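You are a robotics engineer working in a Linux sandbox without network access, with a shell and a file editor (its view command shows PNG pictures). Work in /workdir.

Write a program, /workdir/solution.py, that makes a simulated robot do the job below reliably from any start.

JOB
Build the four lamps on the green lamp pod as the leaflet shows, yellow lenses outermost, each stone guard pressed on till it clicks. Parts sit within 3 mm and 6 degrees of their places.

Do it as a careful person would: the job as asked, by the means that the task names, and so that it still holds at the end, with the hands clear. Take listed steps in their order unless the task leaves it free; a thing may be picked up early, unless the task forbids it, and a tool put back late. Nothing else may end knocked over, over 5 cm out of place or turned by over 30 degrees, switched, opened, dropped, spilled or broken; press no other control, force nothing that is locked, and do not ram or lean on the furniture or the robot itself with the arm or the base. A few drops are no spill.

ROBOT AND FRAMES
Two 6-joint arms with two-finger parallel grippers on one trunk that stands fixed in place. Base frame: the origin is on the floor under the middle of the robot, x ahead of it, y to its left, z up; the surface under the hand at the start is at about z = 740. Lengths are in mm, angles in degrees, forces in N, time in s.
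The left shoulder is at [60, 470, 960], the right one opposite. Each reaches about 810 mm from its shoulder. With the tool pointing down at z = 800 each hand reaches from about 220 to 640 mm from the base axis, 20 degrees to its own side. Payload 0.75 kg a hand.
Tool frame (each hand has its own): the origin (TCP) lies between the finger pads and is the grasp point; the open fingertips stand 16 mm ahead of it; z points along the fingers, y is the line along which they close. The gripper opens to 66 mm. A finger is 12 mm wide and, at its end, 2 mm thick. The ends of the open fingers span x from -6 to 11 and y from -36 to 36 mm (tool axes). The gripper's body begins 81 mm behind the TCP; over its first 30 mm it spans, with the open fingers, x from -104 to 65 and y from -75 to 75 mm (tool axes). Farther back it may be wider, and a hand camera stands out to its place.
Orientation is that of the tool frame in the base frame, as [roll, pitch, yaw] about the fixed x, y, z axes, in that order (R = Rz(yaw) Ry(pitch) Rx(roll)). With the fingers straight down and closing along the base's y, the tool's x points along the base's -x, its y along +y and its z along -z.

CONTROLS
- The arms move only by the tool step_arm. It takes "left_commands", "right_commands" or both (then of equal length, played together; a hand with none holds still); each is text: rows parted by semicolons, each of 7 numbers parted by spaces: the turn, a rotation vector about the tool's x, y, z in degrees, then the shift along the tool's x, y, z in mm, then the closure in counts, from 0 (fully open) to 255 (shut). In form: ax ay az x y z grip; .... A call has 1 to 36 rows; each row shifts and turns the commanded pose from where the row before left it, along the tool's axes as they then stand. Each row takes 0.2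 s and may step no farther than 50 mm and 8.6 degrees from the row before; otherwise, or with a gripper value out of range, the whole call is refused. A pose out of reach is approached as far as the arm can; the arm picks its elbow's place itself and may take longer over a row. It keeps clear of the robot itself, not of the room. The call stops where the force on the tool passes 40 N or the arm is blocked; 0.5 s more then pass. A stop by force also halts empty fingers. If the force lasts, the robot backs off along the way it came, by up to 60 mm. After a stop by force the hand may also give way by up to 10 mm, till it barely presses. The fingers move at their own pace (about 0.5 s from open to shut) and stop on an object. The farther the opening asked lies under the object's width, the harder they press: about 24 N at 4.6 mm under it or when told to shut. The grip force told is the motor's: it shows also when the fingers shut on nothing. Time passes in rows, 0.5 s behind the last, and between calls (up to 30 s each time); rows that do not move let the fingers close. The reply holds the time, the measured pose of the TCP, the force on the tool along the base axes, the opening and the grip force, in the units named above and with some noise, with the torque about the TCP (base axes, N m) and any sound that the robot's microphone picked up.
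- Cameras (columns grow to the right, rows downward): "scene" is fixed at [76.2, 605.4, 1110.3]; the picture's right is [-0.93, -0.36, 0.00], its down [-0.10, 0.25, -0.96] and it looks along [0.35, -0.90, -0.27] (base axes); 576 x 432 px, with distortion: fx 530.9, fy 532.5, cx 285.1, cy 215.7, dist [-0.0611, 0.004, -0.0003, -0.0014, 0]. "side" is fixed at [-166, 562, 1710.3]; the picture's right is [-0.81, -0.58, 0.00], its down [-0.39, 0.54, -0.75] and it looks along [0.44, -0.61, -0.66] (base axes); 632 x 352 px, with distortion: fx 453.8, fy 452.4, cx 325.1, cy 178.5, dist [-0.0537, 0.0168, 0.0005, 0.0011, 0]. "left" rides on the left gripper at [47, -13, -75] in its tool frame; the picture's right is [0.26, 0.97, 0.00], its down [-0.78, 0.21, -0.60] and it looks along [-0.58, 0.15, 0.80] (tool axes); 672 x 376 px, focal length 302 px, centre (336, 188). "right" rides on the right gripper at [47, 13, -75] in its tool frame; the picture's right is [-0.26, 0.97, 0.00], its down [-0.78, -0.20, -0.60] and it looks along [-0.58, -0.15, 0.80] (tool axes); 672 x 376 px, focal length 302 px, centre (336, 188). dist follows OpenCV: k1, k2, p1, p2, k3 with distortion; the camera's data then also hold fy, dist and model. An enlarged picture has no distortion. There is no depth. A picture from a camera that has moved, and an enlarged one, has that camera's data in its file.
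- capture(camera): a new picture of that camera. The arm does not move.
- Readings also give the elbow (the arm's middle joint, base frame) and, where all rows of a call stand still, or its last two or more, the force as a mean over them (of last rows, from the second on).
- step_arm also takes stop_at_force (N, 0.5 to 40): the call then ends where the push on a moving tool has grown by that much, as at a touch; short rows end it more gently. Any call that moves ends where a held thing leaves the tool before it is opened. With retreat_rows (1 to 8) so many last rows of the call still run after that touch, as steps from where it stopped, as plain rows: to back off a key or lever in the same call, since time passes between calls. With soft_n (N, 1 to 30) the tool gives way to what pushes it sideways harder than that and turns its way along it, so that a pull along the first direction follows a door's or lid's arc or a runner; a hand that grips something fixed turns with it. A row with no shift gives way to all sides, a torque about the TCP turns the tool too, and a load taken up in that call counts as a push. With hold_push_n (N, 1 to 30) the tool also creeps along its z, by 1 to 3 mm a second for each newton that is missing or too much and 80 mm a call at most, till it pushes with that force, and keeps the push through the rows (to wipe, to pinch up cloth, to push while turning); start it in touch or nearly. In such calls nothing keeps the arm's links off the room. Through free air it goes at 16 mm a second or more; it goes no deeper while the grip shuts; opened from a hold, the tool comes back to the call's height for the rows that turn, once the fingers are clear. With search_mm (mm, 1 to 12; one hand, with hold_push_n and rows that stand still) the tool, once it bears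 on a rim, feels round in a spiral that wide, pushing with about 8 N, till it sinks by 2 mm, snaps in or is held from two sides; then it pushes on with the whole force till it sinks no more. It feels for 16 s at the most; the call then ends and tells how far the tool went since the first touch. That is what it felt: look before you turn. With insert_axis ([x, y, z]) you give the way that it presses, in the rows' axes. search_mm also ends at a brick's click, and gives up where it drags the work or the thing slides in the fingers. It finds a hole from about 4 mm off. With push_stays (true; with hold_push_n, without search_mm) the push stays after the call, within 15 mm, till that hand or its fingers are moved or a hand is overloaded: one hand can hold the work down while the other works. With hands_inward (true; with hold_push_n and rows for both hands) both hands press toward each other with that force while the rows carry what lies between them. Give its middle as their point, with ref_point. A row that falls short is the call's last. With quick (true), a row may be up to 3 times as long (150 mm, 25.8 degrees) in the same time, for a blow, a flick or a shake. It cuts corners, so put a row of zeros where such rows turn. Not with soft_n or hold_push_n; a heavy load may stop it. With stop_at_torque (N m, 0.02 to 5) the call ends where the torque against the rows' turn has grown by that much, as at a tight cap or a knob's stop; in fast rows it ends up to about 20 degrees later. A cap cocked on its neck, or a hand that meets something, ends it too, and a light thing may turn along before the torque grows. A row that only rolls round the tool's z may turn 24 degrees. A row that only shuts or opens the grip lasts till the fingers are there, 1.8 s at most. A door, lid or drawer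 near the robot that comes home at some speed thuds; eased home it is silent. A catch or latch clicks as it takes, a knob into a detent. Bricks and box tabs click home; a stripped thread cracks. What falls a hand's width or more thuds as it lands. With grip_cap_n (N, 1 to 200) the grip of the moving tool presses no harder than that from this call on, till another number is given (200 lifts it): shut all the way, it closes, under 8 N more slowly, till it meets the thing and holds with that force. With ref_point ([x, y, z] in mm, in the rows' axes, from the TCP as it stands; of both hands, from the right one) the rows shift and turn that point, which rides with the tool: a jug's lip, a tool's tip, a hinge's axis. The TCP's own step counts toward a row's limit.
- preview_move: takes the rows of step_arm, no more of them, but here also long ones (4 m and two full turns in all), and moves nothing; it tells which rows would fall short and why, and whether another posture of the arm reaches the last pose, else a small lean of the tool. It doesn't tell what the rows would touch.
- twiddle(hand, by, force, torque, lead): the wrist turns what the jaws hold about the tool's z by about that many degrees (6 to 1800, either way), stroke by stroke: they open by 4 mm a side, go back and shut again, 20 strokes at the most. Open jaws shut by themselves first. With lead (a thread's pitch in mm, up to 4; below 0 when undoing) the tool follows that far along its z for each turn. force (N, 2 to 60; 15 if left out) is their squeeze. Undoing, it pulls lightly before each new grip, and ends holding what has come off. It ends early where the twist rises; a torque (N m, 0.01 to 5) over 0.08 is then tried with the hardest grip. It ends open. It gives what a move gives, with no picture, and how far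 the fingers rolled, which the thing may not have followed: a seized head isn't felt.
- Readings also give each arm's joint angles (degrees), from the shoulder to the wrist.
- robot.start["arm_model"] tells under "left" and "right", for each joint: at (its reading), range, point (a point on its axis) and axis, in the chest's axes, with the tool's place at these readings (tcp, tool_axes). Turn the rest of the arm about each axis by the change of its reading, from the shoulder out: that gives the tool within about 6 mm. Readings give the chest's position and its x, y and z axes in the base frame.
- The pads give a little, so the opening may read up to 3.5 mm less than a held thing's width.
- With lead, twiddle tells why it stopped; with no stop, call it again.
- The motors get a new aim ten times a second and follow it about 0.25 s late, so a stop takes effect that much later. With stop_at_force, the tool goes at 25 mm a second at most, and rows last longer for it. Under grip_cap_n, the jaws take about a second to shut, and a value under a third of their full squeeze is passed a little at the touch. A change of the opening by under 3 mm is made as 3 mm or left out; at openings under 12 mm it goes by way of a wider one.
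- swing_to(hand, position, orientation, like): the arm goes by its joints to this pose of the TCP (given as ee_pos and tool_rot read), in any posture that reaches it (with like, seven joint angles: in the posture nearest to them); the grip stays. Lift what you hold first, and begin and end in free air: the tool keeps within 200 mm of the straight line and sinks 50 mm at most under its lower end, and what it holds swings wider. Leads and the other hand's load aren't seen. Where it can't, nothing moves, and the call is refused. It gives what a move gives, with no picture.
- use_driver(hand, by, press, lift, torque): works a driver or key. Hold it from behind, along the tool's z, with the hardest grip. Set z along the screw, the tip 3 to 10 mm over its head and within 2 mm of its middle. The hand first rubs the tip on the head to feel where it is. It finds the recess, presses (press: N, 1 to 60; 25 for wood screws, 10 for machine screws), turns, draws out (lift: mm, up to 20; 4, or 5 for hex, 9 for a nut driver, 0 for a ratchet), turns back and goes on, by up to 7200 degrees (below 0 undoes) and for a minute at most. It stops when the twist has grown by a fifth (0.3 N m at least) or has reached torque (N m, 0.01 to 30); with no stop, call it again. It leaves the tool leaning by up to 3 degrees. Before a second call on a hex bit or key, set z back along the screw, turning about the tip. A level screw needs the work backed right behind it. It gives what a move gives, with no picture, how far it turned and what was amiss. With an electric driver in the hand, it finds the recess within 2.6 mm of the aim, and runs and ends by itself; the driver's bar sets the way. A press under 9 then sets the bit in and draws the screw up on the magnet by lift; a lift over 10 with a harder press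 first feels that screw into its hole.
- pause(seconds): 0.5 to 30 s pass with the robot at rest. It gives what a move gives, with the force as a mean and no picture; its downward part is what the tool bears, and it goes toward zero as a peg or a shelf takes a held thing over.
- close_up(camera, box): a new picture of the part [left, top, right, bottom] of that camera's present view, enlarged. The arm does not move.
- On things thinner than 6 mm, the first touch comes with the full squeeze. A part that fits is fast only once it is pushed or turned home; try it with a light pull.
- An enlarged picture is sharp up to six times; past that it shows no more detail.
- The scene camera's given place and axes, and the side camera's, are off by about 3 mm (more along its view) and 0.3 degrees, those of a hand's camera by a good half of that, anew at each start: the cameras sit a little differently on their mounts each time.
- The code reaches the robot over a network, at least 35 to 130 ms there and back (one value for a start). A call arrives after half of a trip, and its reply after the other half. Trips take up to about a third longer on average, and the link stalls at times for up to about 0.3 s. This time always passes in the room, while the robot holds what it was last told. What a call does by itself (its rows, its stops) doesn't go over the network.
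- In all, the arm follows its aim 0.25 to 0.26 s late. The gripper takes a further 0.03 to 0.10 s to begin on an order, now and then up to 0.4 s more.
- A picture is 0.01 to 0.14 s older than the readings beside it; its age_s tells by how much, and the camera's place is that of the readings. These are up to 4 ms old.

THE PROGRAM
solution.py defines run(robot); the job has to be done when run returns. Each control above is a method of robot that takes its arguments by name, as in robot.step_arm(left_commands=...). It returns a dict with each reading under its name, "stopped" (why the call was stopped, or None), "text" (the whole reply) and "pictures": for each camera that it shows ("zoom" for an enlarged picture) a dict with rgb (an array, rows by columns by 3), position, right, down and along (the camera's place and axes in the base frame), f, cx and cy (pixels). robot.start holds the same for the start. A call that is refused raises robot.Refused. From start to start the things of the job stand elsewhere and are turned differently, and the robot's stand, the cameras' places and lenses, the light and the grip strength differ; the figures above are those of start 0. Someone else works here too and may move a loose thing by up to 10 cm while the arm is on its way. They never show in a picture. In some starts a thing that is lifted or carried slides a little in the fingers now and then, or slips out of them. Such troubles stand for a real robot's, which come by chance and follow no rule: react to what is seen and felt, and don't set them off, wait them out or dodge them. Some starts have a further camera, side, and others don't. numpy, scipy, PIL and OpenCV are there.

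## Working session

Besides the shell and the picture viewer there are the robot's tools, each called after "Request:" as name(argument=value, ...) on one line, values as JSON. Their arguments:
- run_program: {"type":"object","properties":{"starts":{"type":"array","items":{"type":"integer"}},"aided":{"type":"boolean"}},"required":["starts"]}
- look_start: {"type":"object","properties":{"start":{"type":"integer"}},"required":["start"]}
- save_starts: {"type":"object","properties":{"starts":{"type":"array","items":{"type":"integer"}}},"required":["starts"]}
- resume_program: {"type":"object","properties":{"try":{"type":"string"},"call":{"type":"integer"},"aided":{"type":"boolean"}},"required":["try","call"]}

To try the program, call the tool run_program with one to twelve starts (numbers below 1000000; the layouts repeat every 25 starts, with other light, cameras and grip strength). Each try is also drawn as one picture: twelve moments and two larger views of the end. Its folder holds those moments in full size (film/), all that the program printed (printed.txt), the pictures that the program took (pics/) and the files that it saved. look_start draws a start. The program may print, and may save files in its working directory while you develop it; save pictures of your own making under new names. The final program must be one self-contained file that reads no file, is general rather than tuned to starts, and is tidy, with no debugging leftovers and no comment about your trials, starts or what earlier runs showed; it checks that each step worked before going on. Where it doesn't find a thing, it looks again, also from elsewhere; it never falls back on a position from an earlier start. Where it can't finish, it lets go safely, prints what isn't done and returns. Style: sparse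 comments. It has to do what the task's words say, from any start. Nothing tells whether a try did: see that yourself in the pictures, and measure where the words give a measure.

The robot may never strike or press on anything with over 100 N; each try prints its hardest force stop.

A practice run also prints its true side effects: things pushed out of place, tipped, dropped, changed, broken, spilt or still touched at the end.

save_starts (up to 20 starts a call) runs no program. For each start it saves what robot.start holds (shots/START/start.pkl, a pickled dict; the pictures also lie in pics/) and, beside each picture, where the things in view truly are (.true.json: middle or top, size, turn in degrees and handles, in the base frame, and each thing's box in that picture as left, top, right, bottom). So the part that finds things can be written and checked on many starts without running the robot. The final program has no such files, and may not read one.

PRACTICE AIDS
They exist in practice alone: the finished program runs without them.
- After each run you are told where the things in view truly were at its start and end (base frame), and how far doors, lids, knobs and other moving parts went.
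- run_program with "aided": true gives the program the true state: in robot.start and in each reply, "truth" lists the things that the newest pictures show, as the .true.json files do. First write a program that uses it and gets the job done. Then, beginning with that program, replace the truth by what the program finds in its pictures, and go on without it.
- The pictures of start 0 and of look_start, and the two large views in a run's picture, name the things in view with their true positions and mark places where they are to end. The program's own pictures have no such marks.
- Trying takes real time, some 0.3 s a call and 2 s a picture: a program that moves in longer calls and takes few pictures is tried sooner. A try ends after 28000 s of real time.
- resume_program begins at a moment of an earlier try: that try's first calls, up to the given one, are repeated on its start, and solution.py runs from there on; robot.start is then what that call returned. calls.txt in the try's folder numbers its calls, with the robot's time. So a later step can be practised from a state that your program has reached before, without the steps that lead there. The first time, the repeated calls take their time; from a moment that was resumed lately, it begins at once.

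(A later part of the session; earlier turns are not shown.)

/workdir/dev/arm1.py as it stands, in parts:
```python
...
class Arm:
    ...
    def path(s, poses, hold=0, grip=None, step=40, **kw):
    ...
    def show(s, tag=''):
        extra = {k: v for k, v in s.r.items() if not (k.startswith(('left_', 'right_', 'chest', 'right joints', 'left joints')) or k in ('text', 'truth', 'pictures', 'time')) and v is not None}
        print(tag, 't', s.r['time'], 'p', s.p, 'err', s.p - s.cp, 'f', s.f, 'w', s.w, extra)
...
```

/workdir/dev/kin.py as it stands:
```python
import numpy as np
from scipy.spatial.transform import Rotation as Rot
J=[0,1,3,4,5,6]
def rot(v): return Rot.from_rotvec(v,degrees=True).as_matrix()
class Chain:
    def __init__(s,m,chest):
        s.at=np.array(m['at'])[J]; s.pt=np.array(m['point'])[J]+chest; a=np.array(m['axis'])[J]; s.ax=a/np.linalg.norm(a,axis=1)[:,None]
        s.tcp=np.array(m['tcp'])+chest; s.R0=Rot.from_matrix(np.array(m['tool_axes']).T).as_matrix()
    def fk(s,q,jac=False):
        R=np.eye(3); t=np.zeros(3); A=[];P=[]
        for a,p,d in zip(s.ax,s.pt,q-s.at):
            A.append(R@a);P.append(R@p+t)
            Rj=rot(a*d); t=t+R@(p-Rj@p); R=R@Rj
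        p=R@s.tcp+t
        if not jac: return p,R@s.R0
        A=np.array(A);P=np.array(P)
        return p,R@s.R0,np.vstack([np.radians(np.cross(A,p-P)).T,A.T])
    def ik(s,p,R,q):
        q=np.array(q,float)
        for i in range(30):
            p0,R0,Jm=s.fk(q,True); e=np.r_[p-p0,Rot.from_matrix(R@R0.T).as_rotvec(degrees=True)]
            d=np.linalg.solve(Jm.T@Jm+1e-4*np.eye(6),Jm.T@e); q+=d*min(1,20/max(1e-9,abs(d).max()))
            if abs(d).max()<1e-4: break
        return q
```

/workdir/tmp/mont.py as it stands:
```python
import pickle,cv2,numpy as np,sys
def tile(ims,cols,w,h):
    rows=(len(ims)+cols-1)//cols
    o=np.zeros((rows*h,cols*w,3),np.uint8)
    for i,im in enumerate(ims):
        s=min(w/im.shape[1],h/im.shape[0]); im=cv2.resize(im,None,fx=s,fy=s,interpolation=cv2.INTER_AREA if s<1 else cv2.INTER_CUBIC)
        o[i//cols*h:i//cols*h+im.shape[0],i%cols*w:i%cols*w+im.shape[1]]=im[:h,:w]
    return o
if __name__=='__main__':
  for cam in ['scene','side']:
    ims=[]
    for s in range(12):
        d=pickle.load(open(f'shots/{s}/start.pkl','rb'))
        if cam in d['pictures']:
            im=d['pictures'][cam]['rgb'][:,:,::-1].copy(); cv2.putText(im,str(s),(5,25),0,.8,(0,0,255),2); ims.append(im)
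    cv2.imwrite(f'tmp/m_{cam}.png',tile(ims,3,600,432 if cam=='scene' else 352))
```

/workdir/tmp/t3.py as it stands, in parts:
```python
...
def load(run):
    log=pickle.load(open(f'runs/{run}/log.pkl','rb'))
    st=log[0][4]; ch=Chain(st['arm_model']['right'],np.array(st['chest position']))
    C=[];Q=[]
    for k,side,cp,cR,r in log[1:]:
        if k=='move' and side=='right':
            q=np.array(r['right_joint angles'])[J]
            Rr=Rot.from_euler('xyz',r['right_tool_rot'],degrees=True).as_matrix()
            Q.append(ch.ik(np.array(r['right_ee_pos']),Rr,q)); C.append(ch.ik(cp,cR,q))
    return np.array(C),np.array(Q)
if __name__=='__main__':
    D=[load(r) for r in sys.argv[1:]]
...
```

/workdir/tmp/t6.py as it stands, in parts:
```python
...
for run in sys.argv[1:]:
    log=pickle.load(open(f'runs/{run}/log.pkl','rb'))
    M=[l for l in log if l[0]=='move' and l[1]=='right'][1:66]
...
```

Request:
run_program(starts=[29,33], aided=true)

```text
start 29: the program ran to its end; ended at 200 s after 167 calls; force stops 0; side effects: none; picture: runs/008_start29/film.png
truly, at the start (base frame, mm): reflector middle [382.0, 39.0, 746.0], turned 91.0 degrees; yellow lamp lens middle [502.0, -363.0, 746.0], turned 85.0 degrees; reflector middle [336.0, -185.0, 746.0], turned 91.0 degrees; white lamp lens middle [254.0, -165.0, 746.0], turned -104.0 degrees; reflector middle [313.0, 82.0, 746.0], turned -53.0 degrees; white lamp lens middle [351.0, -41.0, 746.0], turned -151.0 degrees; reflector middle [356.0, -390.0, 746.0], turned -179.0 degrees; yellow lamp lens middle [436.0, -7.0, 746.0], turned 171.0 degrees; stone guard middle [406.0, -135.0, 750.0], turned -66.0 degrees; stone guard middle [374.0, -304.0, 750.0], turned -12.0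 degrees; stone guard middle [436.0, -224.0, 750.0], turned 84.0 degrees; stone guard middle [300.0, -413.0, 750.0], turned -94.0 degrees; red terminal middle [417.0, 145.0, 767.0], turned -90.0 degrees; black terminal middle [463.0, 145.0, 767.0], turned -90.0 degrees; terminal board middle [462.0, 145.0, 746.0], turned -90.0 degrees; cell link middle [509.0, 145.0, 766.0], turned -90.0 degrees
truly, at the end (base frame, mm): reflector middle [382.0, 39.0, 746.0], turned 91.0 degrees; yellow lamp lens middle [502.0, -363.0, 746.0], turned 85.0 degrees; reflector middle [336.0, -185.0, 746.0], turned 91.0 degrees; white lamp lens middle [254.0, -165.0, 746.0], turned -104.0 degrees; reflector middle [313.0, 82.0, 746.0], turned -53.0 degrees; white lamp lens middle [351.0, -41.0, 746.0], turned -151.0 degrees; reflector middle [356.0, -390.0, 746.0], turned -179.0 degrees; yellow lamp lens middle [436.0, -7.0, 746.0], turned 171.0 degrees; stone guard middle [406.0, -135.0, 750.0], turned -66.0 degrees; stone guard middle [374.0, -304.0, 750.0], turned -12.0 degrees; stone guard middle [436.0, -224.0, 750.0], turned 84.0 degrees; stone guard middle [300.0, -413.0, 750.0], turned -94.0 degrees; lamp pod middle [515.0, -160.0, 755.0], turned -90.0 degrees; green cell middle [405.0, 315.0, 759.0], turned -90.0 degrees; green cell middle [405.0, 361.0, 759.0], turned -90.0 degrees; green cell middle [405.0, 269.0, 759.0], turned -90.0 degrees
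4) (-3.0 -5.5 -14.6)
  then (-1.9 -5.5 -14.0) (-2.4 -5.1 -13.1) (-2.2 -5.4 -12.6) (-2.2 -5.3 -14.0) (-2.7 -5.0 -14.4) (-3.0 -5.3 -14.5)
  down (0.6 0.1 0.3) (0.6 0.3 0.4) (1.2 0.3 0.7) (1.6 0.4 0.3) (1.9 0.5 0.3) (1.1 0.7 -1.5) (1.0 0.7 -1.5) (1.4 0.8 -1.4)
in (-2.1 -5.8 -2.5) (-2.6 -4.9 -2.2) (-2.2 -5.8 -1.9) (-2.5 -5.1 -2.1) (-3.0 -5.9 -1.5) (-2.6 -5.1 -2.7)
  then (-2.0 -5.7 -2.5) (-2.5 -4.8 -2.2) (-2.1 -5.7 -1.8) (-2.4 -5.1 -2.1) (-2.8 -5.8 -1.8) (-2.5 -5.0 -2.6)
  down (0.8 0.1 -1.4) (1.3 0.3 -1.3) (0.9 0.5 -3.3) (2.2 0.4 -3.1) (2.8 0.5 -3.1) (3.1 0.4 -3.8) (3.1 0.6 -5.5) (3.1 0.9 -7.3)
integ (1.8 -5.9 24.8) (0.0 -0.0 20.6) (0.1 0.0 19.3) (0.8 -0.0 17.4) (-0.3 0.1 14.8) (-0.3 0.1 12.5) (-0.6 0.1 8.3) (-1.4 0.3 4.8) (-1.9 0.5 1.2) (0.9 0.4 -1.6) (2.0 0.4 -2.2) (0.9 0.3 -5.4) (0.5 0.4 -6.7)
integ (2.1 0.4 22.6) (-1.4 0.1 16.2) (-1.3 0.1 15.8) (-2.1 -0.2 11.4) (0.7 -0.3 9.4) (1.5 -0.4 8.6) (1.7 -0.5 6.6) (-0.4 -0.8 2.6) (-0.0 -0.9 2.1) (0.6 -0.7 1.0) (0.6 -0.6 -1.5) (0.6 -0.6 -3.8) (-0.9 -0.7 -7.6)
integ (-0.5 1.8 22.7) (-0.6 0.5 19.0) (-1.3 -0.0 14.2) (-0.9 -0.1 10.8) (0.5 -0.1 8.8) (0.8 -0.2 7.0) (2.9 -0.4 7.1) (-0.5 -0.4 0.7) (-0.1 -0.5 0.5) (0.6 -0.4 0.0) (1.0 -0.4 -1.9) (0.5 -0.6 -3.4) (0.3 -0.6 -5.8)
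out (1.6 -3.4 3.7) (2.6 -4.0 2.6) (2.1 -4.0 2.2) (1.3 -4.1 0.4) (2.6 -2.9 2.8) (1.6 -4.1 0.1)
  then (1.8 -3.3 3.6) (2.4 -3.9 2.5) (2.0 -3.9 2.1) (1.2 -4.0 0.3) (2.4 -2.8 2.6) (1.5 -4.1 0.1)
  down (0.5 0.1 0.0) (0.5 0.2 -0.3) (1.2 0.1 -0.7) (0.8 0.4 -2.7) (1.5 0.1 -3.5) (0.9 0.5 -4.9) (0.4 0.3 -6.4) (0.2 0.5 -8.1)
in (-2.1 -3.4 1.4) (-2.8 -3.9 1.1) (-2.6 -3.8 0.5) (-2.8 -4.2 1.2) (-2.6 -4.0 1.9) (-2.6 -3.8 0.6)
  then (-2.0 -3.4 1.5) (-2.6 -3.8 1.2) (-2.5 -3.8 0.5) (-2.6 -4.0 1.2) (-2.5 -4.0 1.9) (-2.4 -3.6 0.6)
  down (0.1 0.3 -0.4) (0.2 0.4 -1.6) (0.4 0.3 -4.0) (1.4 0.5 -3.8) (1.9 0.4 -4.8) (2.6 0.5 -5.2) (2.2 0.6 -7.4) (2.9 0.8 -8.7)
integ (3.5 -3.6 28.0) (-0.3 -2.1 24.0) (-0.3 -0.3 22.8) (-0.3 0.3 19.2) (0.0 0.4 17.7) (-0.4 0.3 15.8) (-0.2 0.7 13.2) (-0.3 0.4 10.4) (0.2 0.7 8.4) (0.5 0.7 5.9) (0.8 0.7 3.6) (0.1 0.8 1.5) (-0.2 1.1 -1.2)
integ (2.2 2.7 26.8) (0.4 1.2 23.6) (-1.0 -0.4 21.9) (-1.1 -0.6 18.8) (-0.7 -0.7 15.7) (-1.2 -0.7 10.8) (-1.5 -0.7 8.5) (-0.9 -0.8 5.2) (0.4 -0.9 2.4) (1.0 -0.8 0.3) (2.7 0.6 -0.2) (2.2 0.8 -1.9) (-0.7 0.7 -4.6)
integ (4.3 -1.3 27.4) (-1.5 -1.5 21.4) (-1.2 -1.6 21.2) (-1.3 0.1 18.5) (-1.7 -0.1 14.6) (0.1 0.1 12.6) (1.2 0.1 10.3) (2.5 0.2 9.6) (2.1 0.4 8.0) (0.4 0.2 6.0) (-0.3 0.5 3.5) (-1.2 0.2 0.9) (-2.4 0.5 -3.8)

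start 33: the program ran to its end; ended at 195 s after 167 calls; force stops 0; side effects: none; picture: runs/008_start33/film.png
truly, at the start (base frame, mm): reflector middle [311.0, -192.0, 746.0], turned -172.0 degrees; yellow lamp lens middle [359.0, 83.0, 746.0], turned -29.0 degrees; reflector middle [350.0, -26.0, 746.0], turned 48.0 degrees; white lamp lens middle [424.0, -87.0, 746.0], turned -152.0 degrees; reflector middle [339.0, -90.0, 746.0], turned 74.0 degrees; white lamp lens middle [487.0, -73.0, 746.0], turned -8.0 degrees; reflector middle [451.0, 5.0, 746.0], turned -130.0 degrees; yellow lamp lens middle [392.0, -178.0, 746.0], turned -52.0 degrees; stone guard middle [317.0, -314.0, 750.0], turned 144.0 degrees; stone guard middle [486.0, -188.0, 750.0], turned 96.0 degrees; stone guard middle [401.0, -463.0, 750.0], turned 158.0 degrees; stone guard middle [467.0, -305.0, 750.0], turned -174.0 degrees; red terminal middle [467.0, 145.0, 767.0], turned -90.0 degrees; black terminal middle [513.0, 145.0, 767.0], turned -90.0 degrees; terminal board middle [512.0, 145.0, 746.0], turned -90.0 degrees; green cell middle [455.0, 227.0, 759.0], turned -90.0 degrees
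truly, at the end (base frame, mm): reflector middle [311.0, -192.0, 746.0], turned -172.0 degrees; yellow lamp lens middle [359.0, 83.0, 746.0], turned -29.0 degrees; reflector middle [350.0, -26.0, 746.0], turned 48.0 degrees; white lamp lens middle [424.0, -87.0, 746.0], turned -152.0 degrees; reflector middle [339.0, -90.0, 746.0], turned 74.0 degrees; white lamp lens middle [487.0, -73.0, 746.0], turned -8.0 degrees; reflector middle [451.0, 5.0, 746.0], turned -130.0 degrees; yellow lamp lens middle [392.0, -178.0, 746.0], turned -52.0 degrees; stone guard middle [317.0, -314.0, 750.0], turned 144.0 degrees; stone guard middle [486.0, -188.0, 750.0], turned 96.0 degrees; stone guard middle [401.0, -463.0, 750.0], turned 158.0 degrees; stone guard middle [467.0, -305.0, 750.0], turned -174.0 degrees; lamp pod middle [565.0, -160.0, 755.0], turned -90.0 degrees; cell strap middle [375.0, 340.0, 749.0], turned -90.0 degrees; green cell middle [455.0, 315.0, 759.0], turned -90.0 degrees; green cell middle [455.0, 361.0, 759.0], turned -90.0 degrees
)
  then (-2.7 -4.1 -11.9) (-1.9 -3.4 -11.9) (-2.4 -5.2 -12.5) (-0.9 -4.7 -10.6) (-1.1 -4.1 -12.7) (-2.1 -4.3 -13.0)
  down (0.1 0.1 -0.4) (-0.1 0.1 -1.0) (0.3 0.1 -0.8) (0.9 0.3 -0.8) (1.0 0.3 -0.8) (1.6 0.4 -1.2) (1.9 0.4 -1.0) (1.8 0.2 -1.9)
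in (-2.5 -5.4 -1.4) (-3.4 -5.9 -2.1) (-2.9 -5.5 -0.8) (-2.9 -5.5 -1.4) (-2.6 -5.7 -0.5) (-2.7 -4.8 -0.4)
  then (-2.4 -5.4 -1.3) (-3.3 -5.8 -2.1) (-2.8 -5.5 -1.1) (-2.8 -5.5 -1.3) (-2.6 -5.6 -0.5) (-2.6 -4.7 -0.4)
  down (1.1 0.2 0.3) (0.1 0.2 -2.7) (1.3 0.3 -2.2) (1.6 0.1 -3.7) (2.7 0.7 -4.9) (2.5 0.9 -5.9) (2.1 0.8 -7.7) (1.3 1.0 -10.5)
integ (0.2 -5.6 22.3) (0.3 -1.0 21.1) (1.1 0.3 20.6) (1.0 0.6 18.7) (-1.3 0.9 13.7) (-2.0 0.8 10.8) (-0.9 0.7 5.7) (-0.1 0.9 3.1) (0.4 0.7 2.3) (0.6 0.7 -0.8) (2.0 0.6 -0.9) (1.9 0.1 -3.0) (-0.7 -0.9 -8.0)
integ (0.2 -1.6 23.2) (0.8 -1.5 22.5) (-0.2 -1.5 19.1) (-0.4 -1.0 17.0) (-0.7 0.5 13.0) (-1.4 0.6 7.8) (0.1 0.8 4.1) (0.8 0.8 4.2) (1.9 0.8 3.4) (2.2 0.8 1.5) (-1.6 0.3 -5.5) (-3.0 0.6 -7.9) (-0.1 -0.7 -10.1)
integ (2.6 1.2 26.3) (-1.5 -0.8 18.9) (-1.6 -0.8 18.7) (-2.2 -0.6 13.3) (0.7 -0.6 10.3) (2.2 -0.4 10.7) (1.4 -0.4 7.2) (-1.3 -0.2 1.8) (-1.4 -0.2 1.5) (-2.2 -0.2 -2.7) (-0.2 0.0 -5.4) (1.0 -0.5 -7.4) (2.7 0.1 -7.6)
out (2.0 -2.9 5.9) (3.9 -3.5 5.1) (3.2 -3.8 4.6) (2.7 -4.1 2.7) (3.0 -2.1 3.7) (2.0 -4.0 1.3)
  then (2.0 -2.8 5.8) (3.7 -3.4 4.9) (3.0 -3.7 4.4) (2.5 -4.1 2.6) (2.8 -2.1 3.6) (1.9 -4.0 1.2)
  down (-0.1 0.5 -0.4) (0.1 0.3 -0.4) (0.4 0.3 -0.5) (0.6 0.3 -0.8) (0.8 0.5 -1.4) (1.0 0.3 -3.6) (1.0 0.6 -4.6) (0.9 0.6 -6.9)
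in (-3.7 -3.5 2.3) (-3.3 -3.0 2.6) (-3.3 -3.7 2.5) (-3.7 -3.8 3.2) (-2.8 -4.0 2.9) (-3.2 -3.4 2.0)
  then (-3.6 -3.4 2.4) (-3.0 -3.1 2.6) (-3.0 -3.7 2.5) (-3.6 -3.7 3.2) (-2.7 -4.0 3.0) (-3.0 -3.3 2.0)
  down (0.6 0.4 -0.4) (1.2 0.3 -1.0) (1.2 0.3 -3.5) (1.8 0.4 -4.3) (1.7 0.9 -5.6) (2.6 1.3 -6.8) (3.0 1.5 -7.2) (3.6 1.5 -7.2)
integ (2.7 -2.6 30.4) (0.1 -3.0 26.8) (-0.4 1.1 24.4) (-0.8 1.2 20.9) (-0.5 1.2 19.3) (-0.5 0.7 16.2) (-1.1 0.5 13.6) (-0.5 -0.5 9.8) (-0.5 -0.8 8.0) (-0.3 -0.6 4.0) (0.4 -0.5 2.3) (-0.1 -0.5 -0.8) (0.8 -0.7 -1.6)
integ (0.6 1.9 27.7) (0.7 0.7 24.5) (0.4 -0.1 23.0) (0.2 0.0 21.3) (-0.0 -0.0 18.6) (0.1 -0.1 15.7) (-0.1 -0.1 13.0) (-0.5 -0.1 10.0) (-0.7 -0.6 6.9) (-0.4 -0.4 4.2) (-0.6 -0.6 0.7) (-0.0 -0.4 -1.4) (0.7 -0.4 -3.2)
integ (2.4 -2.8 31.8) (1.2 -0.1 27.9) (-0.5 0.3 25.2) (-0.9 0.4 22.4) (-1.5 0.3 18.6) (-1.5 0.5 14.3) (-1.9 0.4 10.9) (-0.1 0.4 7.4) (0.5 0.5 6.6) (2.0 0.5 5.4) (3.1 -0.0 5.5) (1.4 -0.8 2.4) (-0.0 -0.8 0.6)
```

```bash
cd /workdir; cat > tmp/t7.py <<'E'
import sys,pickle,numpy as np,cv2,itertools
sys.path[:0]=['dev','tmp']
from kin import *
from scipy.optimize import least_squares
np.set_printoptions(precision=2,suppress=True,linewidth=200)
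def samp(im,uv): 
    return cv2.remap(im,uv[...,0].astype(np.float32),uv[...,1].astype(np.float32),cv2.INTER_LINEAR,borderMode=cv2.BORDER_REPLICATE)
def proj(p,R,t,X):
    c=(X-t)@R.T; return c[...,:2]/c[...,2:]*p['f']+[p['cx']-.5,p['cy']-.5]
def back(p,R,t,uv,z):
    v=np.c_[(uv+.5-[p['cx'],p['cy']])/p['f'],np.ones(len(uv))]@R; s=(z-t[2])/v[:,2]; return t[:2]+s[:,None]*v[:,:2],s
def extract(run,px):
  log=pickle.load(open(f'runs/{run}/log.pkl','rb')); out=[]
  C=np.array([[px,-160+52*k,760] for k in(-1.5,-.5,.5,1.5)])
  for k,side,q,pose,r in [l for l in log if l[0]=='pic'][:26]:
    p=r['pictures']['right']; im=p['rgb'].astype(np.float32); R=np.array([p['right'],p['down'],p['along']]); R=Rot.from_matrix(R).as_matrix(); t=p['position']
    g=((im[...,1]>1.35*im[...,0]+3)&(im[...,1]>1.1*im[...,2])).astype(np.uint8)
    cs,h=cv2.findContours(g,cv2.RETR_CCOMP,cv2.CHAIN_APPROX_NONE); cen=[]
    for c,hh in zip(cs,h[0]):
        if hh[3]>=0 and len(c)>20:
            X,s=back(p,R,t,c[:,0].astype(float),760); (cx,cy),rad=cv2.minEnclosingCircle(X.astype(np.float32))
            if 12<rad<21 and abs(cx-px)<45 and abs(cy+160)<125 and s.min()>0: cen.append((cy,cx,c[:,0]))
    cen.sort(key=lambda c:c[0])
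    if len(cen)!=4: continue
    pts=[]
    for c in cen:
        uv=c[2].astype(float); n=uv-uv.mean(0); n/=np.linalg.norm(n,axis=1)[:,None]
        s=np.arange(-3,3.01,.25); pr=samp(cv2.GaussianBlur(im[...,0],(0,0),.6),uv[:,None]+n[:,None]*s[None,:,None]); d=pr[:,:-4]-pr[:,4:]
        w=np.clip(d-.5*d.max(1,keepdims=True),0,None); o=(w*s[2:-2]).sum(1)/(w.sum(1)+1e-6); pts.append(uv+n*o[:,None])
    out.append(dict(p=p,R=R,t=t,q=q,pose=pose,uv=np.vstack(pts),C=np.vstack([np.tile(C[i,:2],(len(a),1)) for i,a in enumerate(pts)])))
  st=log[0][4]
  return out,Chain(st['arm_model']['right'],np.array(st['chest position']))
def resid(d,R,t,rad=14.55,dp=(0,0,0,0)):
    X,s=back(d['p'],R,t,d['uv'],760+dp[3]); c0=np.array([d['C'][0,0],-160]); C=(d['C']-c0)@rot([0,0,dp[2]])[:2,:2].T+c0+dp[:2]
    return (np.linalg.norm(X-C,axis=1)-rad)*d['p']['f']/s
def grav(ch,q):
    p,R,Jm=ch.fk(q,True); tau=np.zeros(6)
    # rough masses at elbow, wrist, hand
    Rr=np.eye(3); t=np.zeros(3);A=[];P=[]
    for a,pp,dd in zip(ch.ax,ch.pt,q-ch.at):
        A.append(Rr@a);P.append(Rr@pp+t); Rj=rot(a*dd); t=t+Rr@(pp-Rj@pp); Rr=Rr@Rj
    M=[(1,.8,P[1]*.3+P[2]*.7),(2,.35,P[2]*.5+P[3]*.5),(3,.4,P[3]*.4+P[4]*.6),(4,.15,P[5]),(5,.6,p+R@[-8,0,-110])]
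    for j in range(6):
        for k,m,c in M:
            if k>=j: tau[j]+=A[j]@np.cross((c-P[j])/1000,[0,0,-9.81*m])
    return tau
if __name__=='__main__':
 for run,px in (('006_start4',515),('006_start8',565)):
    D,ch=extract(run,px); print(run,len(D))
    free=[least_squares(lambda x:resid(d,d['R']@rot(x[3:]).T,d['t']+x[:3]),np.zeros(6),loss='soft_l1',f_scale=.3) for d in D]
    print('free cost',sum(f.cost for f in free),np.median(abs(np.concatenate([f.fun for f in free]))))
    for d in D: d['fk']=ch.fk(d['q']); d['tau']=grav(ch,d['q'])
    def cam(d,x,mode):
        dq=x[:6].copy()
        if 'f' in mode: dq+=x[12:18]*d['tau']
        if 'b' in mode: dq[3:]+=x[18:21]*np.tanh(d['tau'][3:]/.02)
        p,R=ch.fk(d['q']+dq); A=R@d['fk'][1].T
        return d['R']@(A@d['fk'][1]@rot(x[9:12])@d['fk'][1].T).T, p+A@(d['t']-d['fk'][0])+R@x[6:9]
    for mode in ('','f','fb'):
        pri=np.r_[[3]*6,[2]*3,[.3]*3,[.5,.5,.5,3,3,3],[1]*3]
        def F(x): return np.r_[np.concatenate([resid(d,*cam(d,x,mode)) for d in D]),x/pri*.5]
        r=least_squares(F,np.zeros(21),loss='soft_l1',f_scale=.3)
        print(repr(mode),'cost %.1f'%r.cost,'%.3f'%np.median(abs(r.fun)),r.x)
    for d,f in zip(D,free):
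        R,t=cam(d,r.x,mode); Rf=d['R']@rot(f.x[3:]).T; tf=d['t']+f.x[:3]; c=np.array([px,-160,760])
        print(d['q'].round(),d['tau'][3:],'pod diff in cam',R@(c-t)-Rf@(c-tf),'rot',Rot.from_matrix(Rf.T@R).as_rotvec(degrees=True))
E
python3 tmp/t7.py
```

```text
006_start4 9
free cost 34.282000373252245 0.09495744955511957
'' cost 399.9 0.454 [  0.03  -0.78   0.85   0.79  -1.29  33.    -0.52 -24.3   10.49   0.19  -0.02 -30.93   0.     0.     0.     0.     0.     0.     0.     0.     0.  ]
'f' cost 301.0 0.350 [  0.11  -2.24   1.86   0.78  -1.94  12.65  -3.1   -5.39  11.96   0.5    0.67 -10.4   -0.     0.11  -0.01  -0.39   0.57  11.38   0.     0.     0.  ]
'fb' cost 282.6 0.342 [ 0.1  -2.46  2.07  0.79 -1.95  2.76 -4.83  2.84 12.9   0.53  0.79 -0.39 -0.    0.11 -0.05 -0.12  0.36  0.09 -0.11  0.03  3.22]
[38. 39. 49. -1. 91. 35.] [ 0.04  0.05 -0.  ] pod diff in cam [-0.78 -0.64  1.97] rot [0.29 2.51 0.14]
[ 18.   8.  95.  15.  66. -52.] [-0.18  0.15  0.  ] pod diff in cam [-0.05 -1.1   3.24] rot [0.81 1.95 0.62]
[ 60.  15.  84. -24.  74.  74.] [ 0.3   0.08 -0.  ] pod diff in cam [ 0.29 -1.95  4.46] rot [-0.5   1.69 -0.11]
[34. 30. 86. -6. 53. 24.] [ 0.07  0.17 -0.  ] pod diff in cam [-0.05  0.43 -1.29] rot [0.29 0.6  0.07]
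[45. 34. 57. -9. 87. 65.] [ 0.14  0.04 -0.  ] pod diff in cam [ 0.33 -0.63  2.37] rot [-0.13  1.68 -0.03]
[ 62.  12. 113. -49.  53. 101.] [ 0.36 -0.1  -0.  ] pod diff in cam [ 0.74 -0.87  2.09] rot [-0.76  0.7  -0.44]
[ 46.  20.  95. -19.  51.  51.] [ 0.18  0.17 -0.  ] pod diff in cam [-0.14 -0.34  1.03] rot [ 0.01  1.02 -0.11]
[ 15. -12. 128.  35.  40. -62.] [-0.25  0.2  -0.  ] pod diff in cam [-0.25 -1.73  3.86] rot [0.57 1.68 0.68]
[ 35.  17. 100.  -5.  44.  12.] [ 0.04  0.26 -0.  ] pod diff in cam [-0.   -0.24  0.53] rot [0.31 1.05 0.11]
006_start8 5
free cost 12.016151996524634 0.07959970176124449
'' cost 123.7 0.283 [ 0.95  0.55 -0.21 -4.27  0.48 -3.33 -6.97  7.93 11.69  0.84  0.05  0.03  0.    0.    0.    0.    0.    0.    0.    0.    0.  ]
'f' cost 78.3 0.204 [ 1.77  1.1   4.54 -4.42  0.5  -2.45 -8.45  2.52 19.27  0.93  1.76 -0.01 -0.   -0.22 -1.32 -2.62  0.29  0.65  0.    0.    0.  ]
'fb' cost 34.0 0.126 [  1.8   -0.61   3.21  -4.38   0.39  -2.4  -12.87   1.91  19.88   1.04   1.25  -0.03   0.    -0.09  -0.46  -2.31   2.45   0.06   0.22  -1.33   0.36]
[ 41.  23.  94. -23.  42.  49.] [ 0.18  0.22 -0.  ] pod diff in cam [ 0.02  0.18 -0.45] rot [-0.11  0.05 -0.05]
[ 50.  19.  92. -26.  55.  61.] [ 0.26  0.15 -0.  ] pod diff in cam [ 0.06 -0.4   0.91] rot [-0.23  0.32 -0.21]
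[ 30.  12.  89.   3.  61. -11.] [-0.04  0.25 -0.  ] pod diff in cam [-0.08 -0.21  0.55] rot [0.41 1.85 0.11]
[34. 23. 81. -6. 63. 22.] [ 0.08  0.2  -0.  ] pod diff in cam [-0.01  0.05 -0.09] rot [-0.02  0.78  0.03]
[ 53.  24.  97. -43.  48.  86.] [ 0.33  0.02 -0.  ] pod diff in cam [ 0.08 -0.31  0.66] rot [-0.31 -0.29 -0.41]
```

```bash
cd /workdir; cat > tmp/t8.py <<'E'
import sys
sys.path[:0]=['dev','tmp']
from t7 import *
def cam(ch,d,x,mode):
    dq=x[:6].copy()
    if 'f' in mode: dq+=x[12:18]*d['tau']
    if 'b' in mode: dq[3:]+=x[18:21]*np.tanh(d['tau'][3:]/.02)
    p,R=ch.fk(d['q']+dq); A=R@d['fk'][1].T
    return d['R']@(A@d['fk'][1]@rot(x[9:12])@d['fk'][1].T).T, p+A@(d['t']-d['fk'][0])+R@x[6:9]
def res2(d,R,t,x,px):
    X,s=back(d['p'],R,t,d['uv'],760+x[23]); C=np.c_[np.full(len(X),px),-160+d['k']*(54+x[21])]
    return (np.linalg.norm(X-C,axis=1)-15-x[22])*d['p']['f']/s
def track(d,R,t,px,L):
    a=np.linspace(0,2*np.pi,48,endpoint=False); o=np.c_[np.cos(a),np.sin(a),0*a]; im=cv2.GaussianBlur(d['p']['rgb'].astype(np.float32),(0,0),.6); U=[];K=[]
    for k in (-1.5,-.5,.5,1.5):
        c=np.array([px,-160+54*k,760]); uv=proj(d['p'],R,t,c+15*o); tg=np.roll(uv,-1,0)-np.roll(uv,1,0); n=np.c_[tg[:,1],-tg[:,0]]; n/=np.linalg.norm(n,axis=1)[:,None]; n*=np.sign((n*(uv-uv.mean(0))).sum(1))[:,None]
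        s=np.arange(-L-2,L+2.01,.25); P=samp(im,uv[:,None]+n[:,None]*s[None,:,None]); dd=P[:,:-4,0]-P[:,4:,0]; i=np.clip(dd.argmax(1),8,len(s)-13); r=np.arange(48)
        w=np.clip(dd-.5*dd.max(1,keepdims=True),0,None)*(abs(np.arange(dd.shape[1])-i[:,None])<8); off=(w*s[2:-2]).sum(1)/(w.sum(1)+1e-6); out=P[r,i+10]; inn=P[r,i-6]
        ok=(dd.max(1)>20)&(out[:,1]>out[:,0]+12)&(inn[:,2]>90)&(uv[:,0]>5)&(uv[:,0]<666)&(uv[:,1]>5)&(uv[:,1]<370)
        if ok.sum()>12: U.append((uv+n*off[:,None])[ok]); K.append(np.full(ok.sum(),k))
    if U: d['uv']=np.vstack(U); d['k']=np.concatenate(K)
    return len(U)
for run,px in (('006_start4',515),('006_start8',565)):
    D,ch=extract(run,px)
    for d in D: d['fk']=ch.fk(d['q']); d['tau']=grav(ch,d['q']); d['k']=(d['C'][:,1]+160)/52
    pri=np.r_[[3]*6,[2]*3,[.3]*3,[.5,.5,.5,3,3,3],[1]*3,2,1,2]
    def fit(D,mode,x0): return least_squares(lambda x:np.r_[np.concatenate([res2(d,*cam(ch,d,x,mode),x,px) for d in D]),x/pri*.5],x0,loss='soft_l1',f_scale=.3)
    x=fit(D,'f',np.zeros(24)).x
    log=pickle.load(open(f'runs/{run}/log.pkl','rb')); A=[]
    for k,side,q,pose,r in [l for l in log if l[0]=='pic'][:26]:
        p=r['pictures']['right']; A.append(dict(p=p,R=Rot.from_matrix([p['right'],p['down'],p['along']]).as_matrix(),t=p['position'],q=q,fk=ch.fk(q),tau=grav(ch,q)))
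    for L in (6,3):
        D=[d for d in A if track(d,*cam(ch,d,x,'f'),px,L)>=2]; x=fit(D,'f',x).x
    print(run,len(D))
    for mode in ('','f','fb'):
        r=fit(D,mode,x); print(repr(mode),'cost %.1f'%r.cost,'%.3f'%np.median(abs(r.fun)),r.x)
    x=r.x; tot=0
    for d in D:
        R,t=cam(ch,d,x,mode); c=np.array([px,-160,760])
        f=least_squares(lambda y:res2(d,R@rot(y[3:]).T,t+y[:3],x,px),np.zeros(6),loss='soft_l1',f_scale=.3); tot+=f.cost
        Rf=R@rot(f.x[3:]).T; tf=t+f.x[:3]
        if run.endswith('4'): print(d['q'].round(),d['tau'][3:],'pod diff',R@(c-t)-Rf@(c-tf),'rot',f.x[3:])
    print('free',tot)
E
python3 tmp/t8.py
```

```text
006_start4 26
'' cost 108.1 0.166 [-0.24  0.68  0.2   0.97 -1.3   2.11  0.93  2.39 -0.84 -0.01  0.12 -0.18 -0.    0.   -0.   -0.   -0.   -0.    0.    0.   -0.    0.03  0.2  -6.85]
'f' cost 91.1 0.153 [-0.22 -0.03  0.38  0.94 -1.32  1.95  0.8   2.41 -0.91 -0.02  0.1  -0.08  0.    0.03  0.03  0.08 -0.13 -0.9   0.   -0.    0.    0.03  0.21 -3.82]
'fb' cost 88.3 0.149 [-0.22  0.01  0.35  0.94 -1.3   1.96  0.96  2.38 -1.02 -0.02  0.09 -0.1  -0.    0.03  0.02  0.14 -0.15 -0.11 -0.02  0.   -0.86  0.06  0.22 -3.88]
[ 24.  29. 103.  52.  30. -83.] [-0.22  0.05  0.  ] pod diff [ 0.03  0.31 -0.35] rot [-0.25  0.33 -0.2 ]
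[ 34.  38.  42.  -0. 100. -34.] [-0.02  0.04  0.  ] pod diff [-0.05 -0.24  0.03] rot [ 0.41 -0.55  0.05]
[38. 39. 49. -1. 91. 35.] [ 0.04  0.05 -0.  ] pod diff [-0.11  0.09 -0.34] rot [0.24 0.57 0.08]
[ 18.   8.  95.  15.  66. -52.] [-0.18  0.15  0.  ] pod diff [ 0.05 -0.06  0.24] rot [0.07 0.3  0.01]
[ 60.  15.  84. -24.  74.  74.] [ 0.3   0.08 -0.  ] pod diff [0.19 0.02 0.15] rot [0.13 1.13 0.02]
[34. 30. 86. -6. 53. 24.] [ 0.07  0.17 -0.  ] pod diff [-0.02 -0.09  0.24] rot [-0.05 -0.65 -0.02]
[ 34.  42.  65.   2.  68. -18.] [-0.03  0.1  -0.  ] pod diff [ 0.11  0.01 -0.65] rot [-0.1  -1.05 -0.04]
[34. 38. 61. -0. 82.  9.] [ 0.01  0.03 -0.  ] pod diff [ 0.21  0.15 -0.42] rot [ 0.16 -0.31  0.06]
[45. 34. 57. -9. 87. 65.] [ 0.14  0.04 -0.  ] pod diff [-0.18  0.16 -0.25] rot [0.22 0.69 0.12]
[ 33.  41.  70.   1.  64. -12.] [-0.02  0.11  0.  ] pod diff [-0.12 -0.22 -0.11] rot [ 0.29 -1.05  0.12]
[ 62.  12. 113. -49.  53. 101.] [ 0.36 -0.1  -0.  ] pod diff [ 0.18 -0.2   0.09] rot [0.13 0.17 0.11]
[ 31.  24.  95.   3.  45. -11.] [-0.03  0.24 -0.  ] pod diff [-0.01 -0.09  0.3 ] rot [ 0.01 -0.61 -0.01]
[ 46.  20.  95. -19.  51.  51.] [ 0.18  0.17 -0.  ] pod diff [0.07 0.03 0.21] rot [0.13 0.03 0.11]
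[31. 48. 42.  4. 96. 42.] [-0.02 -0.03 -0.  ] pod diff [-0.53  0.13 -0.22] rot [ 0.28 -0.2   0.05]
[ 15. -12. 128.  35.  40. -62.] [-0.25  0.2  -0.  ] pod diff [ 0.07 -0.05  0.18] rot [-0.03  0.46 -0.08]
[ 36.  33.  64.   1.  78. -12.] [-0.02  0.1  -0.  ] pod diff [-0.03  0.23 -0.44] rot [ 0.06 -0.13  0.01]
[ 27.  10. 100.  13.  53. -35.] [-0.13  0.23  0.  ] pod diff [0.05 0.2  0.16] rot [-0.01  0.3  -0.04]
[ 35.  17. 100.  -5.  44.  12.] [ 0.04  0.26 -0.  ] pod diff [ 0.   -0.19 -0.04] rot [ 0.05 -0.07 -0.  ]
[ 35.  43.  62.   3.  69. -25.] [-0.05  0.12  0.  ] pod diff [ 0.2   0.05 -0.5 ] rot [ 0.04 -0.97  0.02]
[ 55.  12.  93. -23.  65.  66.] [ 0.27  0.12 -0.  ] pod diff [-0.19  0.01  0.05] rot [0.12 0.93 0.05]
[ 45.  44.  66. -18.  65.  73.] [ 0.22  0.06 -0.  ] pod diff [ 0.1   0.18 -0.1 ] rot [0.28 0.14 0.17]
[ 36.  33.  91. -16.  41.  42.] [ 0.12  0.19 -0.  ] pod diff [ 0.04 -0.27  0.19] rot [ 0.02 -0.27  0.05]
[ 43.  37.  68. -13.  70.  70.] [ 0.18  0.06 -0.  ] pod diff [-0.14  0.17 -0.02] rot [ 0.11 -0.2   0.01]
[33. 23. 85. -2. 64. 10.] [ 0.03  0.15 -0.  ] pod diff [-0.02  0.08  0.31] rot [ 0.1  -0.12  0.01]
[ 37.  36.  41.  -0. 103.  -3.] [ 0.    0.05 -0.  ] pod diff [-0.06  0.18 -0.14] rot [0.25 1.28 0.05]
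[ 22.  21.  95.  18.  52. -54.] [-0.17  0.15  0.  ] pod diff [-0.05 -0.02 -0.12] rot [ 0.07 -0.14 -0.01]
free 29.485411030574227
006_start8 26
'' cost 470.8 0.390 [ 1.53 -0.72 -0.   -4.82  0.81 -4.95 -4.52  2.62  1.15  0.03  0.16  2.09 -0.   -0.   -0.   -0.   -0.   -0.    0.   -0.   -0.    0.43  0.31 10.88]
'f' cost 273.9 0.285 [  1.47   1.13  -0.27  -4.68   0.95 -17.74  -8.86  12.15   1.92   0.03   0.35  14.93  -0.    -0.08  -0.14  -0.6   -0.3    0.74   0.    -0.     0.     0.21   0.21   2.97]
'fb' cost 248.4 0.282 [ 1.48  1.08 -0.27 -4.7   0.85 -2.87 -4.13  1.31  1.95  0.02  0.29  0.12 -0.   -0.08 -0.1  -0.63 -0.1   0.14  0.07 -0.02  1.8   0.27  0.23  2.21]
free 31.232321407638644
```

```bash
cd /workdir; cat >> tmp/t8.py <<'E'
    prev=None; dirs={}
    for l in log:
        if l[0]=='pic':
            if prev is not None: dirs[tuple(l[2])]=np.sign(l[2]-prev)
            prev=l[2]
    for d in D: d['dir']=dirs.get(tuple(d['q']),np.zeros(6))
    pri2=np.r_[pri,[.5]*6,[.02]*6,[.02]]
    for nm,m in (('backlash',np.r_[[1]*6,[0]*7]),('gain',np.r_[[0]*6,[1]*6,0]),('focal',np.r_[[0]*12,1]),('all',np.ones(13))):
        def F(x):
            y=x[24:]*m; o=[]
            for d in D:
                z=x[:24].copy(); z[:6]+=y[:6]*d['dir']+y[6:12]*(d['q']-[35,30,75,0,65,0]); e=dict(d,p=dict(d['p'],f=d['p']['f']*(1+y[12])))
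                o.append(res2(e,*cam(ch,e,z,'f'),z,px))
            return np.r_[np.concatenate(o),x/pri2*.5]
        r=least_squares(F,np.r_[fit(D,'',np.zeros(24)).x if 0 else x[:24],np.zeros(13)],loss='soft_l1',f_scale=.3,max_nfev=25,x_scale=pri2); print(nm,'%.1f'%r.cost,r.x[:18],r.x[21:24],r.x[24:30],r.x[30:]*100)
E
sed -i "s/if run.endswith('4'): print/if run.endswith('8'): print/; s/for mode in ('','f','fb')/for mode in ('fb',)/" tmp/t8.py; python3 tmp/t8.py
```

```text
006_start4 26
'fb' cost 88.3 0.149 [-0.22  0.01  0.35  0.94 -1.3   1.96  0.96  2.38 -1.02 -0.02  0.09 -0.1  -0.    0.03  0.02  0.14 -0.15 -0.11 -0.02  0.   -0.86  0.06  0.22 -3.88]
free 29.485411030574227
backlash 85.6 [-0.22 -0.1   0.42  0.93 -1.32  2.01  0.84  2.32 -0.85 -0.02  0.1  -0.14 -0.    0.03  0.02  0.05 -0.17 -0.75] [ 0.02  0.21 -3.45] [-0.    0.01  0.   -0.01  0.01  0.  ] [0. 0. 0. 0. 0. 0. 0.]
gain 66.4 [-0.24  0.71  0.49  0.96 -1.23  1.78  1.39  2.81  0.23  0.04 -0.04  0.01 -0.   -0.1   0.01  0.19  0.1  -0.06] [ 0.16  0.25 -3.6 ] [0. 0. 0. 0. 0. 0.] [0.44 1.09 0.01 0.   0.08 0.16 0.  ]
focal 91.1 [-0.22 -0.04  0.39  0.94 -1.32  1.95  0.79  2.41 -0.81 -0.02  0.09 -0.08  0.    0.03  0.02  0.08 -0.13 -0.88] [ 0.04  0.21 -3.84] [0. 0. 0. 0. 0. 0.] [ 0.    0.    0.    0.    0.    0.   -0.05]
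all 62.2 [-0.23  0.73  0.46  0.95 -1.24  1.83  1.44  2.77 -0.26  0.02 -0.   -0.01  0.   -0.1   0.02  0.22  0.11 -0.04] [ 0.13  0.24 -3.56] [-0.    0.    0.   -0.01  0.    0.  ] [0.38 1.14 0.03 0.05 0.12 0.14 0.22]
006_start8 26
'fb' cost 248.4 0.282 [ 1.48  1.08 -0.27 -4.7   0.85 -2.87 -4.13  1.31  1.95  0.02  0.29  0.12 -0.   -0.08 -0.1  -0.63 -0.1   0.14  0.07 -0.02  1.8   0.27  0.23  2.21]
[ 17.  22.  90.  25.  54. -63.] [-0.24  0.16  0.  ] pod diff [ 0.02  0.06 -0.91] rot [-0.39  0.71 -0.26]
[34. 48. 39. -1. 90. 13.] [ 0.02  0.08 -0.  ] pod diff [ 0.34  0.62 -0.2 ] rot [-0.46  0.4  -0.41]
[ 17.  31.  86.  27.  50. -67.] [-0.24  0.13  0.  ] pod diff [-0.23  0.09 -0.57] rot [-0.48  0.47 -0.25]
[ 41.  23.  94. -23.  42.  49.] [ 0.18  0.22 -0.  ] pod diff [-0.21  0.16 -0.57] rot [-0.29  0.34 -0.2 ]
[ 50.  19.  92. -26.  55.  61.] [ 0.26  0.15 -0.  ] pod diff [-0.45  0.2  -0.58] rot [-0.21  0.65 -0.2 ]
[ 40.  36.  92. -42.  23.  59.] [ 0.15  0.23 -0.  ] pod diff [ 0.23  0.13 -0.02] rot [-0.24 -0.3  -0.16]
[36. 30. 78. -4. 57. 13.] [ 0.05  0.22 -0.  ] pod diff [-0.17 -0.01 -0.51] rot [-0.34  0.23 -0.25]
[ 30.  12.  89.   3.  61. -11.] [-0.04  0.25 -0.  ] pod diff [ 0.14  0.38 -1.24] rot [-0.27  0.96 -0.27]
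[ 24.  12.  93.  11.  56. -31.] [-0.12  0.25  0.  ] pod diff [ 0.09  0.29 -1.06] rot [-0.29  0.89 -0.24]
[34. 23. 81. -6. 63. 22.] [ 0.08  0.2  -0.  ] pod diff [-0.34  0.17 -0.66] rot [-0.36  0.47 -0.2 ]
[ 23.  -6. 125.  16.  28. -25.] [-0.08  0.38  0.  ] pod diff [ 0.63  0.87 -1.56] rot [-0.3   0.89 -0.32]
[ 30.  24.  72.   1.  74. -10.] [-0.02  0.17 -0.  ] pod diff [ 0.25  0.58 -1.07] rot [-0.35  0.81 -0.31]
[ 25.   7. 117.  26.  24. -40.] [-0.11  0.33  0.  ] pod diff [ 0.4   0.61 -1.  ] rot [-0.29  0.54 -0.31]
[ 26.  37.  80.   9.  45. -25.] [-0.08  0.25 -0.  ] pod diff [-0.27  0.07 -0.33] rot [-0.31 -0.15 -0.27]
[ 15.  30.  98.  48.  36. -83.] [-0.26  0.05  0.  ] pod diff [ 0.09  0.11 -0.42] rot [-0.41  0.11 -0.23]
[ 51.  30.  79. -30.  63.  78.] [ 0.33  0.07 -0.  ] pod diff [ 0.26 -0.06 -0.21] rot [-0.28  0.59 -0.11]
[32. 42. 61.  0. 69. -4.] [-0.01  0.15 -0.  ] pod diff [ 0.1   0.13 -0.11] rot [-0.36 -0.21 -0.29]
[ 56.  28.  89. -43.  58.  92.] [ 0.38 -0.02 -0.  ] pod diff [ 0.26  0.17 -0.  ] rot [-0.21  0.7  -0.05]
[ 22.  30.  83.  23.  51. -57.] [-0.22  0.18  0.  ] pod diff [-0.23  0.53 -0.89] rot [-0.52  0.47 -0.33]
[29. 45. 60. -3. 68. 20.] [ 0.04  0.12 -0.  ] pod diff [ 0.36  0.07 -0.3 ] rot [-0.45 -0.35 -0.29]
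[ 59.  25.  86. -37.  63.  87.] [ 0.38  0.01 -0.  ] pod diff [-0.04  0.17  0.  ] rot [-0.22  0.81 -0.08]
[ 27.  39.  70.   3.  61. -14.] [-0.04  0.17  0.  ] pod diff [ 0.09  0.24 -0.42] rot [-0.47  0.07 -0.34]
[ 21.   8. 108.  22.  40. -44.] [-0.17  0.27  0.  ] pod diff [ 0.45  0.39 -1.22] rot [-0.34  0.71 -0.27]
[ 27.  45.  61.   4.  68. -29.] [-0.06  0.12 -0.  ] pod diff [-0.58  0.47 -0.2 ] rot [-0.37 -0.15 -0.32]
[ 53.  24.  97. -43.  48.  86.] [ 0.33  0.02 -0.  ] pod diff [-0.39 -0.15 -0.18] rot [-0.17  0.5  -0.06]
[ 40.  42.  59. -13.  72.  60.] [ 0.18  0.11 -0.  ] pod diff [ 0.73 -0.01 -0.52] rot [-0.38  0.42 -0.19]
free 31.232321407638644
backlash 240.1 [  1.46   1.    -0.38  -4.7    0.98 -14.17  -7.34   9.67   0.72  -0.02   0.44  11.37   0.    -0.06  -0.13  -0.78  -0.2    0.15] [0.34 0.25 3.5 ] [-0.04 -0.02 -0.01 -0.06 -0.01 -0.12] [0. 0. 0. 0. 0. 0. 0.]
gain 107.9 [ 1.53 -0.91 -1.15 -4.7   1.01 -2.5  -2.57  0.81  5.07 -0.08  0.37 -0.07 -0.    0.29 -0.03 -0.74  0.2  -0.59] [ 0.45  0.26 -6.74] [ 0.  0. -0.  0. -0.  0.] [-0.01 -1.58  1.6  -0.89  0.59 -0.37  0.  ]
focal 262.4 [  1.46   1.02  -0.26  -4.66   1.   -22.98 -11.14  15.72   0.22  -0.06   0.56  20.14  -0.    -0.08  -0.14  -0.64  -0.34   0.99] [-0.01  0.16  4.15] [0. 0. 0. 0. 0. 0.] [0.   0.   0.   0.   0.   0.   1.12]
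all 96.0 [ 1.51 -0.51 -1.33 -4.69  0.97 -2.58 -2.64  0.89  3.1  -0.12  0.55 -0.02 -0.    0.23  0.02 -0.75  0.02 -0.37] [ 0.14  0.18 -4.8 ] [-0.01 -0.    0.   -0.01  0.01  0.01] [-0.38 -1.48  1.23 -0.74  0.33 -0.43  0.8 ]
```

```bash
cd /workdir; cat > tmp/t9.py <<'E'
import sys,pickle,numpy as np,cv2
sys.path[:0]=['dev','tmp']
from mont import tile
def proj(p,X):
    R=np.array([p['right'],p['down'],p['along']]); c=(X-p['position'])@R.T; x=c[...,0]/c[...,2]; y=c[...,1]/c[...,2]
    k=p.get('dist',[0]*5); r=x*x+y*y; d=1+k[0]*r+k[1]*r*r
    return np.stack([x*d*p['f']+p['cx'],y*d*p.get('fy',p['f'])+p['cy']],-1)
def rect(p,z):
    x,y=np.meshgrid(np.arange(1000,-50,-2.),np.arange(400,-800,-2.),indexing='ij'); uv=proj(p,np.stack([x,y,0*x+z],-1)).astype(np.float32)
    im=cv2.remap(p['rgb'][...,::-1],uv[...,0],uv[...,1],cv2.INTER_LINEAR); im=(255*(im/255)**.7).astype(np.uint8)
    for v in range(0,1000,100): cv2.line(im,(0,(1000-v)//2),(600,(1000-v)//2),(0,0,255),1); cv2.putText(im,str(v),(0,(1000-v)//2),0,.4,(255,255,0))
    for v in range(-700,400,100): cv2.line(im,((400-v)//2,0),((400-v)//2,525),(0,0,255),1); cv2.putText(im,str(v),((400-v)//2,12),0,.4,(255,255,0))
    return im
ims=[]
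for s,z in ((1,740),(3,740),(12,740),(1,880),(3,880),(11,880)):
    ims.append(rect(pickle.load(open(f'shots/{s}/start.pkl','rb'))['pictures']['side'],z))
cv2.imwrite('tmp/a.png',tile(ims,3,600,525))
ims=[pickle.load(open(f'shots/{s}/start.pkl','rb'))['pictures'][c]['rgb'][...,::-1] for s,c in ((12,'scene'),(12,'side'),(16,'scene'),(16,'side'),(18,'scene'),(18,'side'))]
cv2.imwrite('tmp/b.png',tile([ims[i] for i in (0,2,4,1,3,5)],3,632,432))
E
python3 tmp/t9.py; grep -h -o '"name": "leaflet"[^}]*' shots/*/pics/*.true.json | sort -u | cut -c1-140
```

```text
(no output)
```

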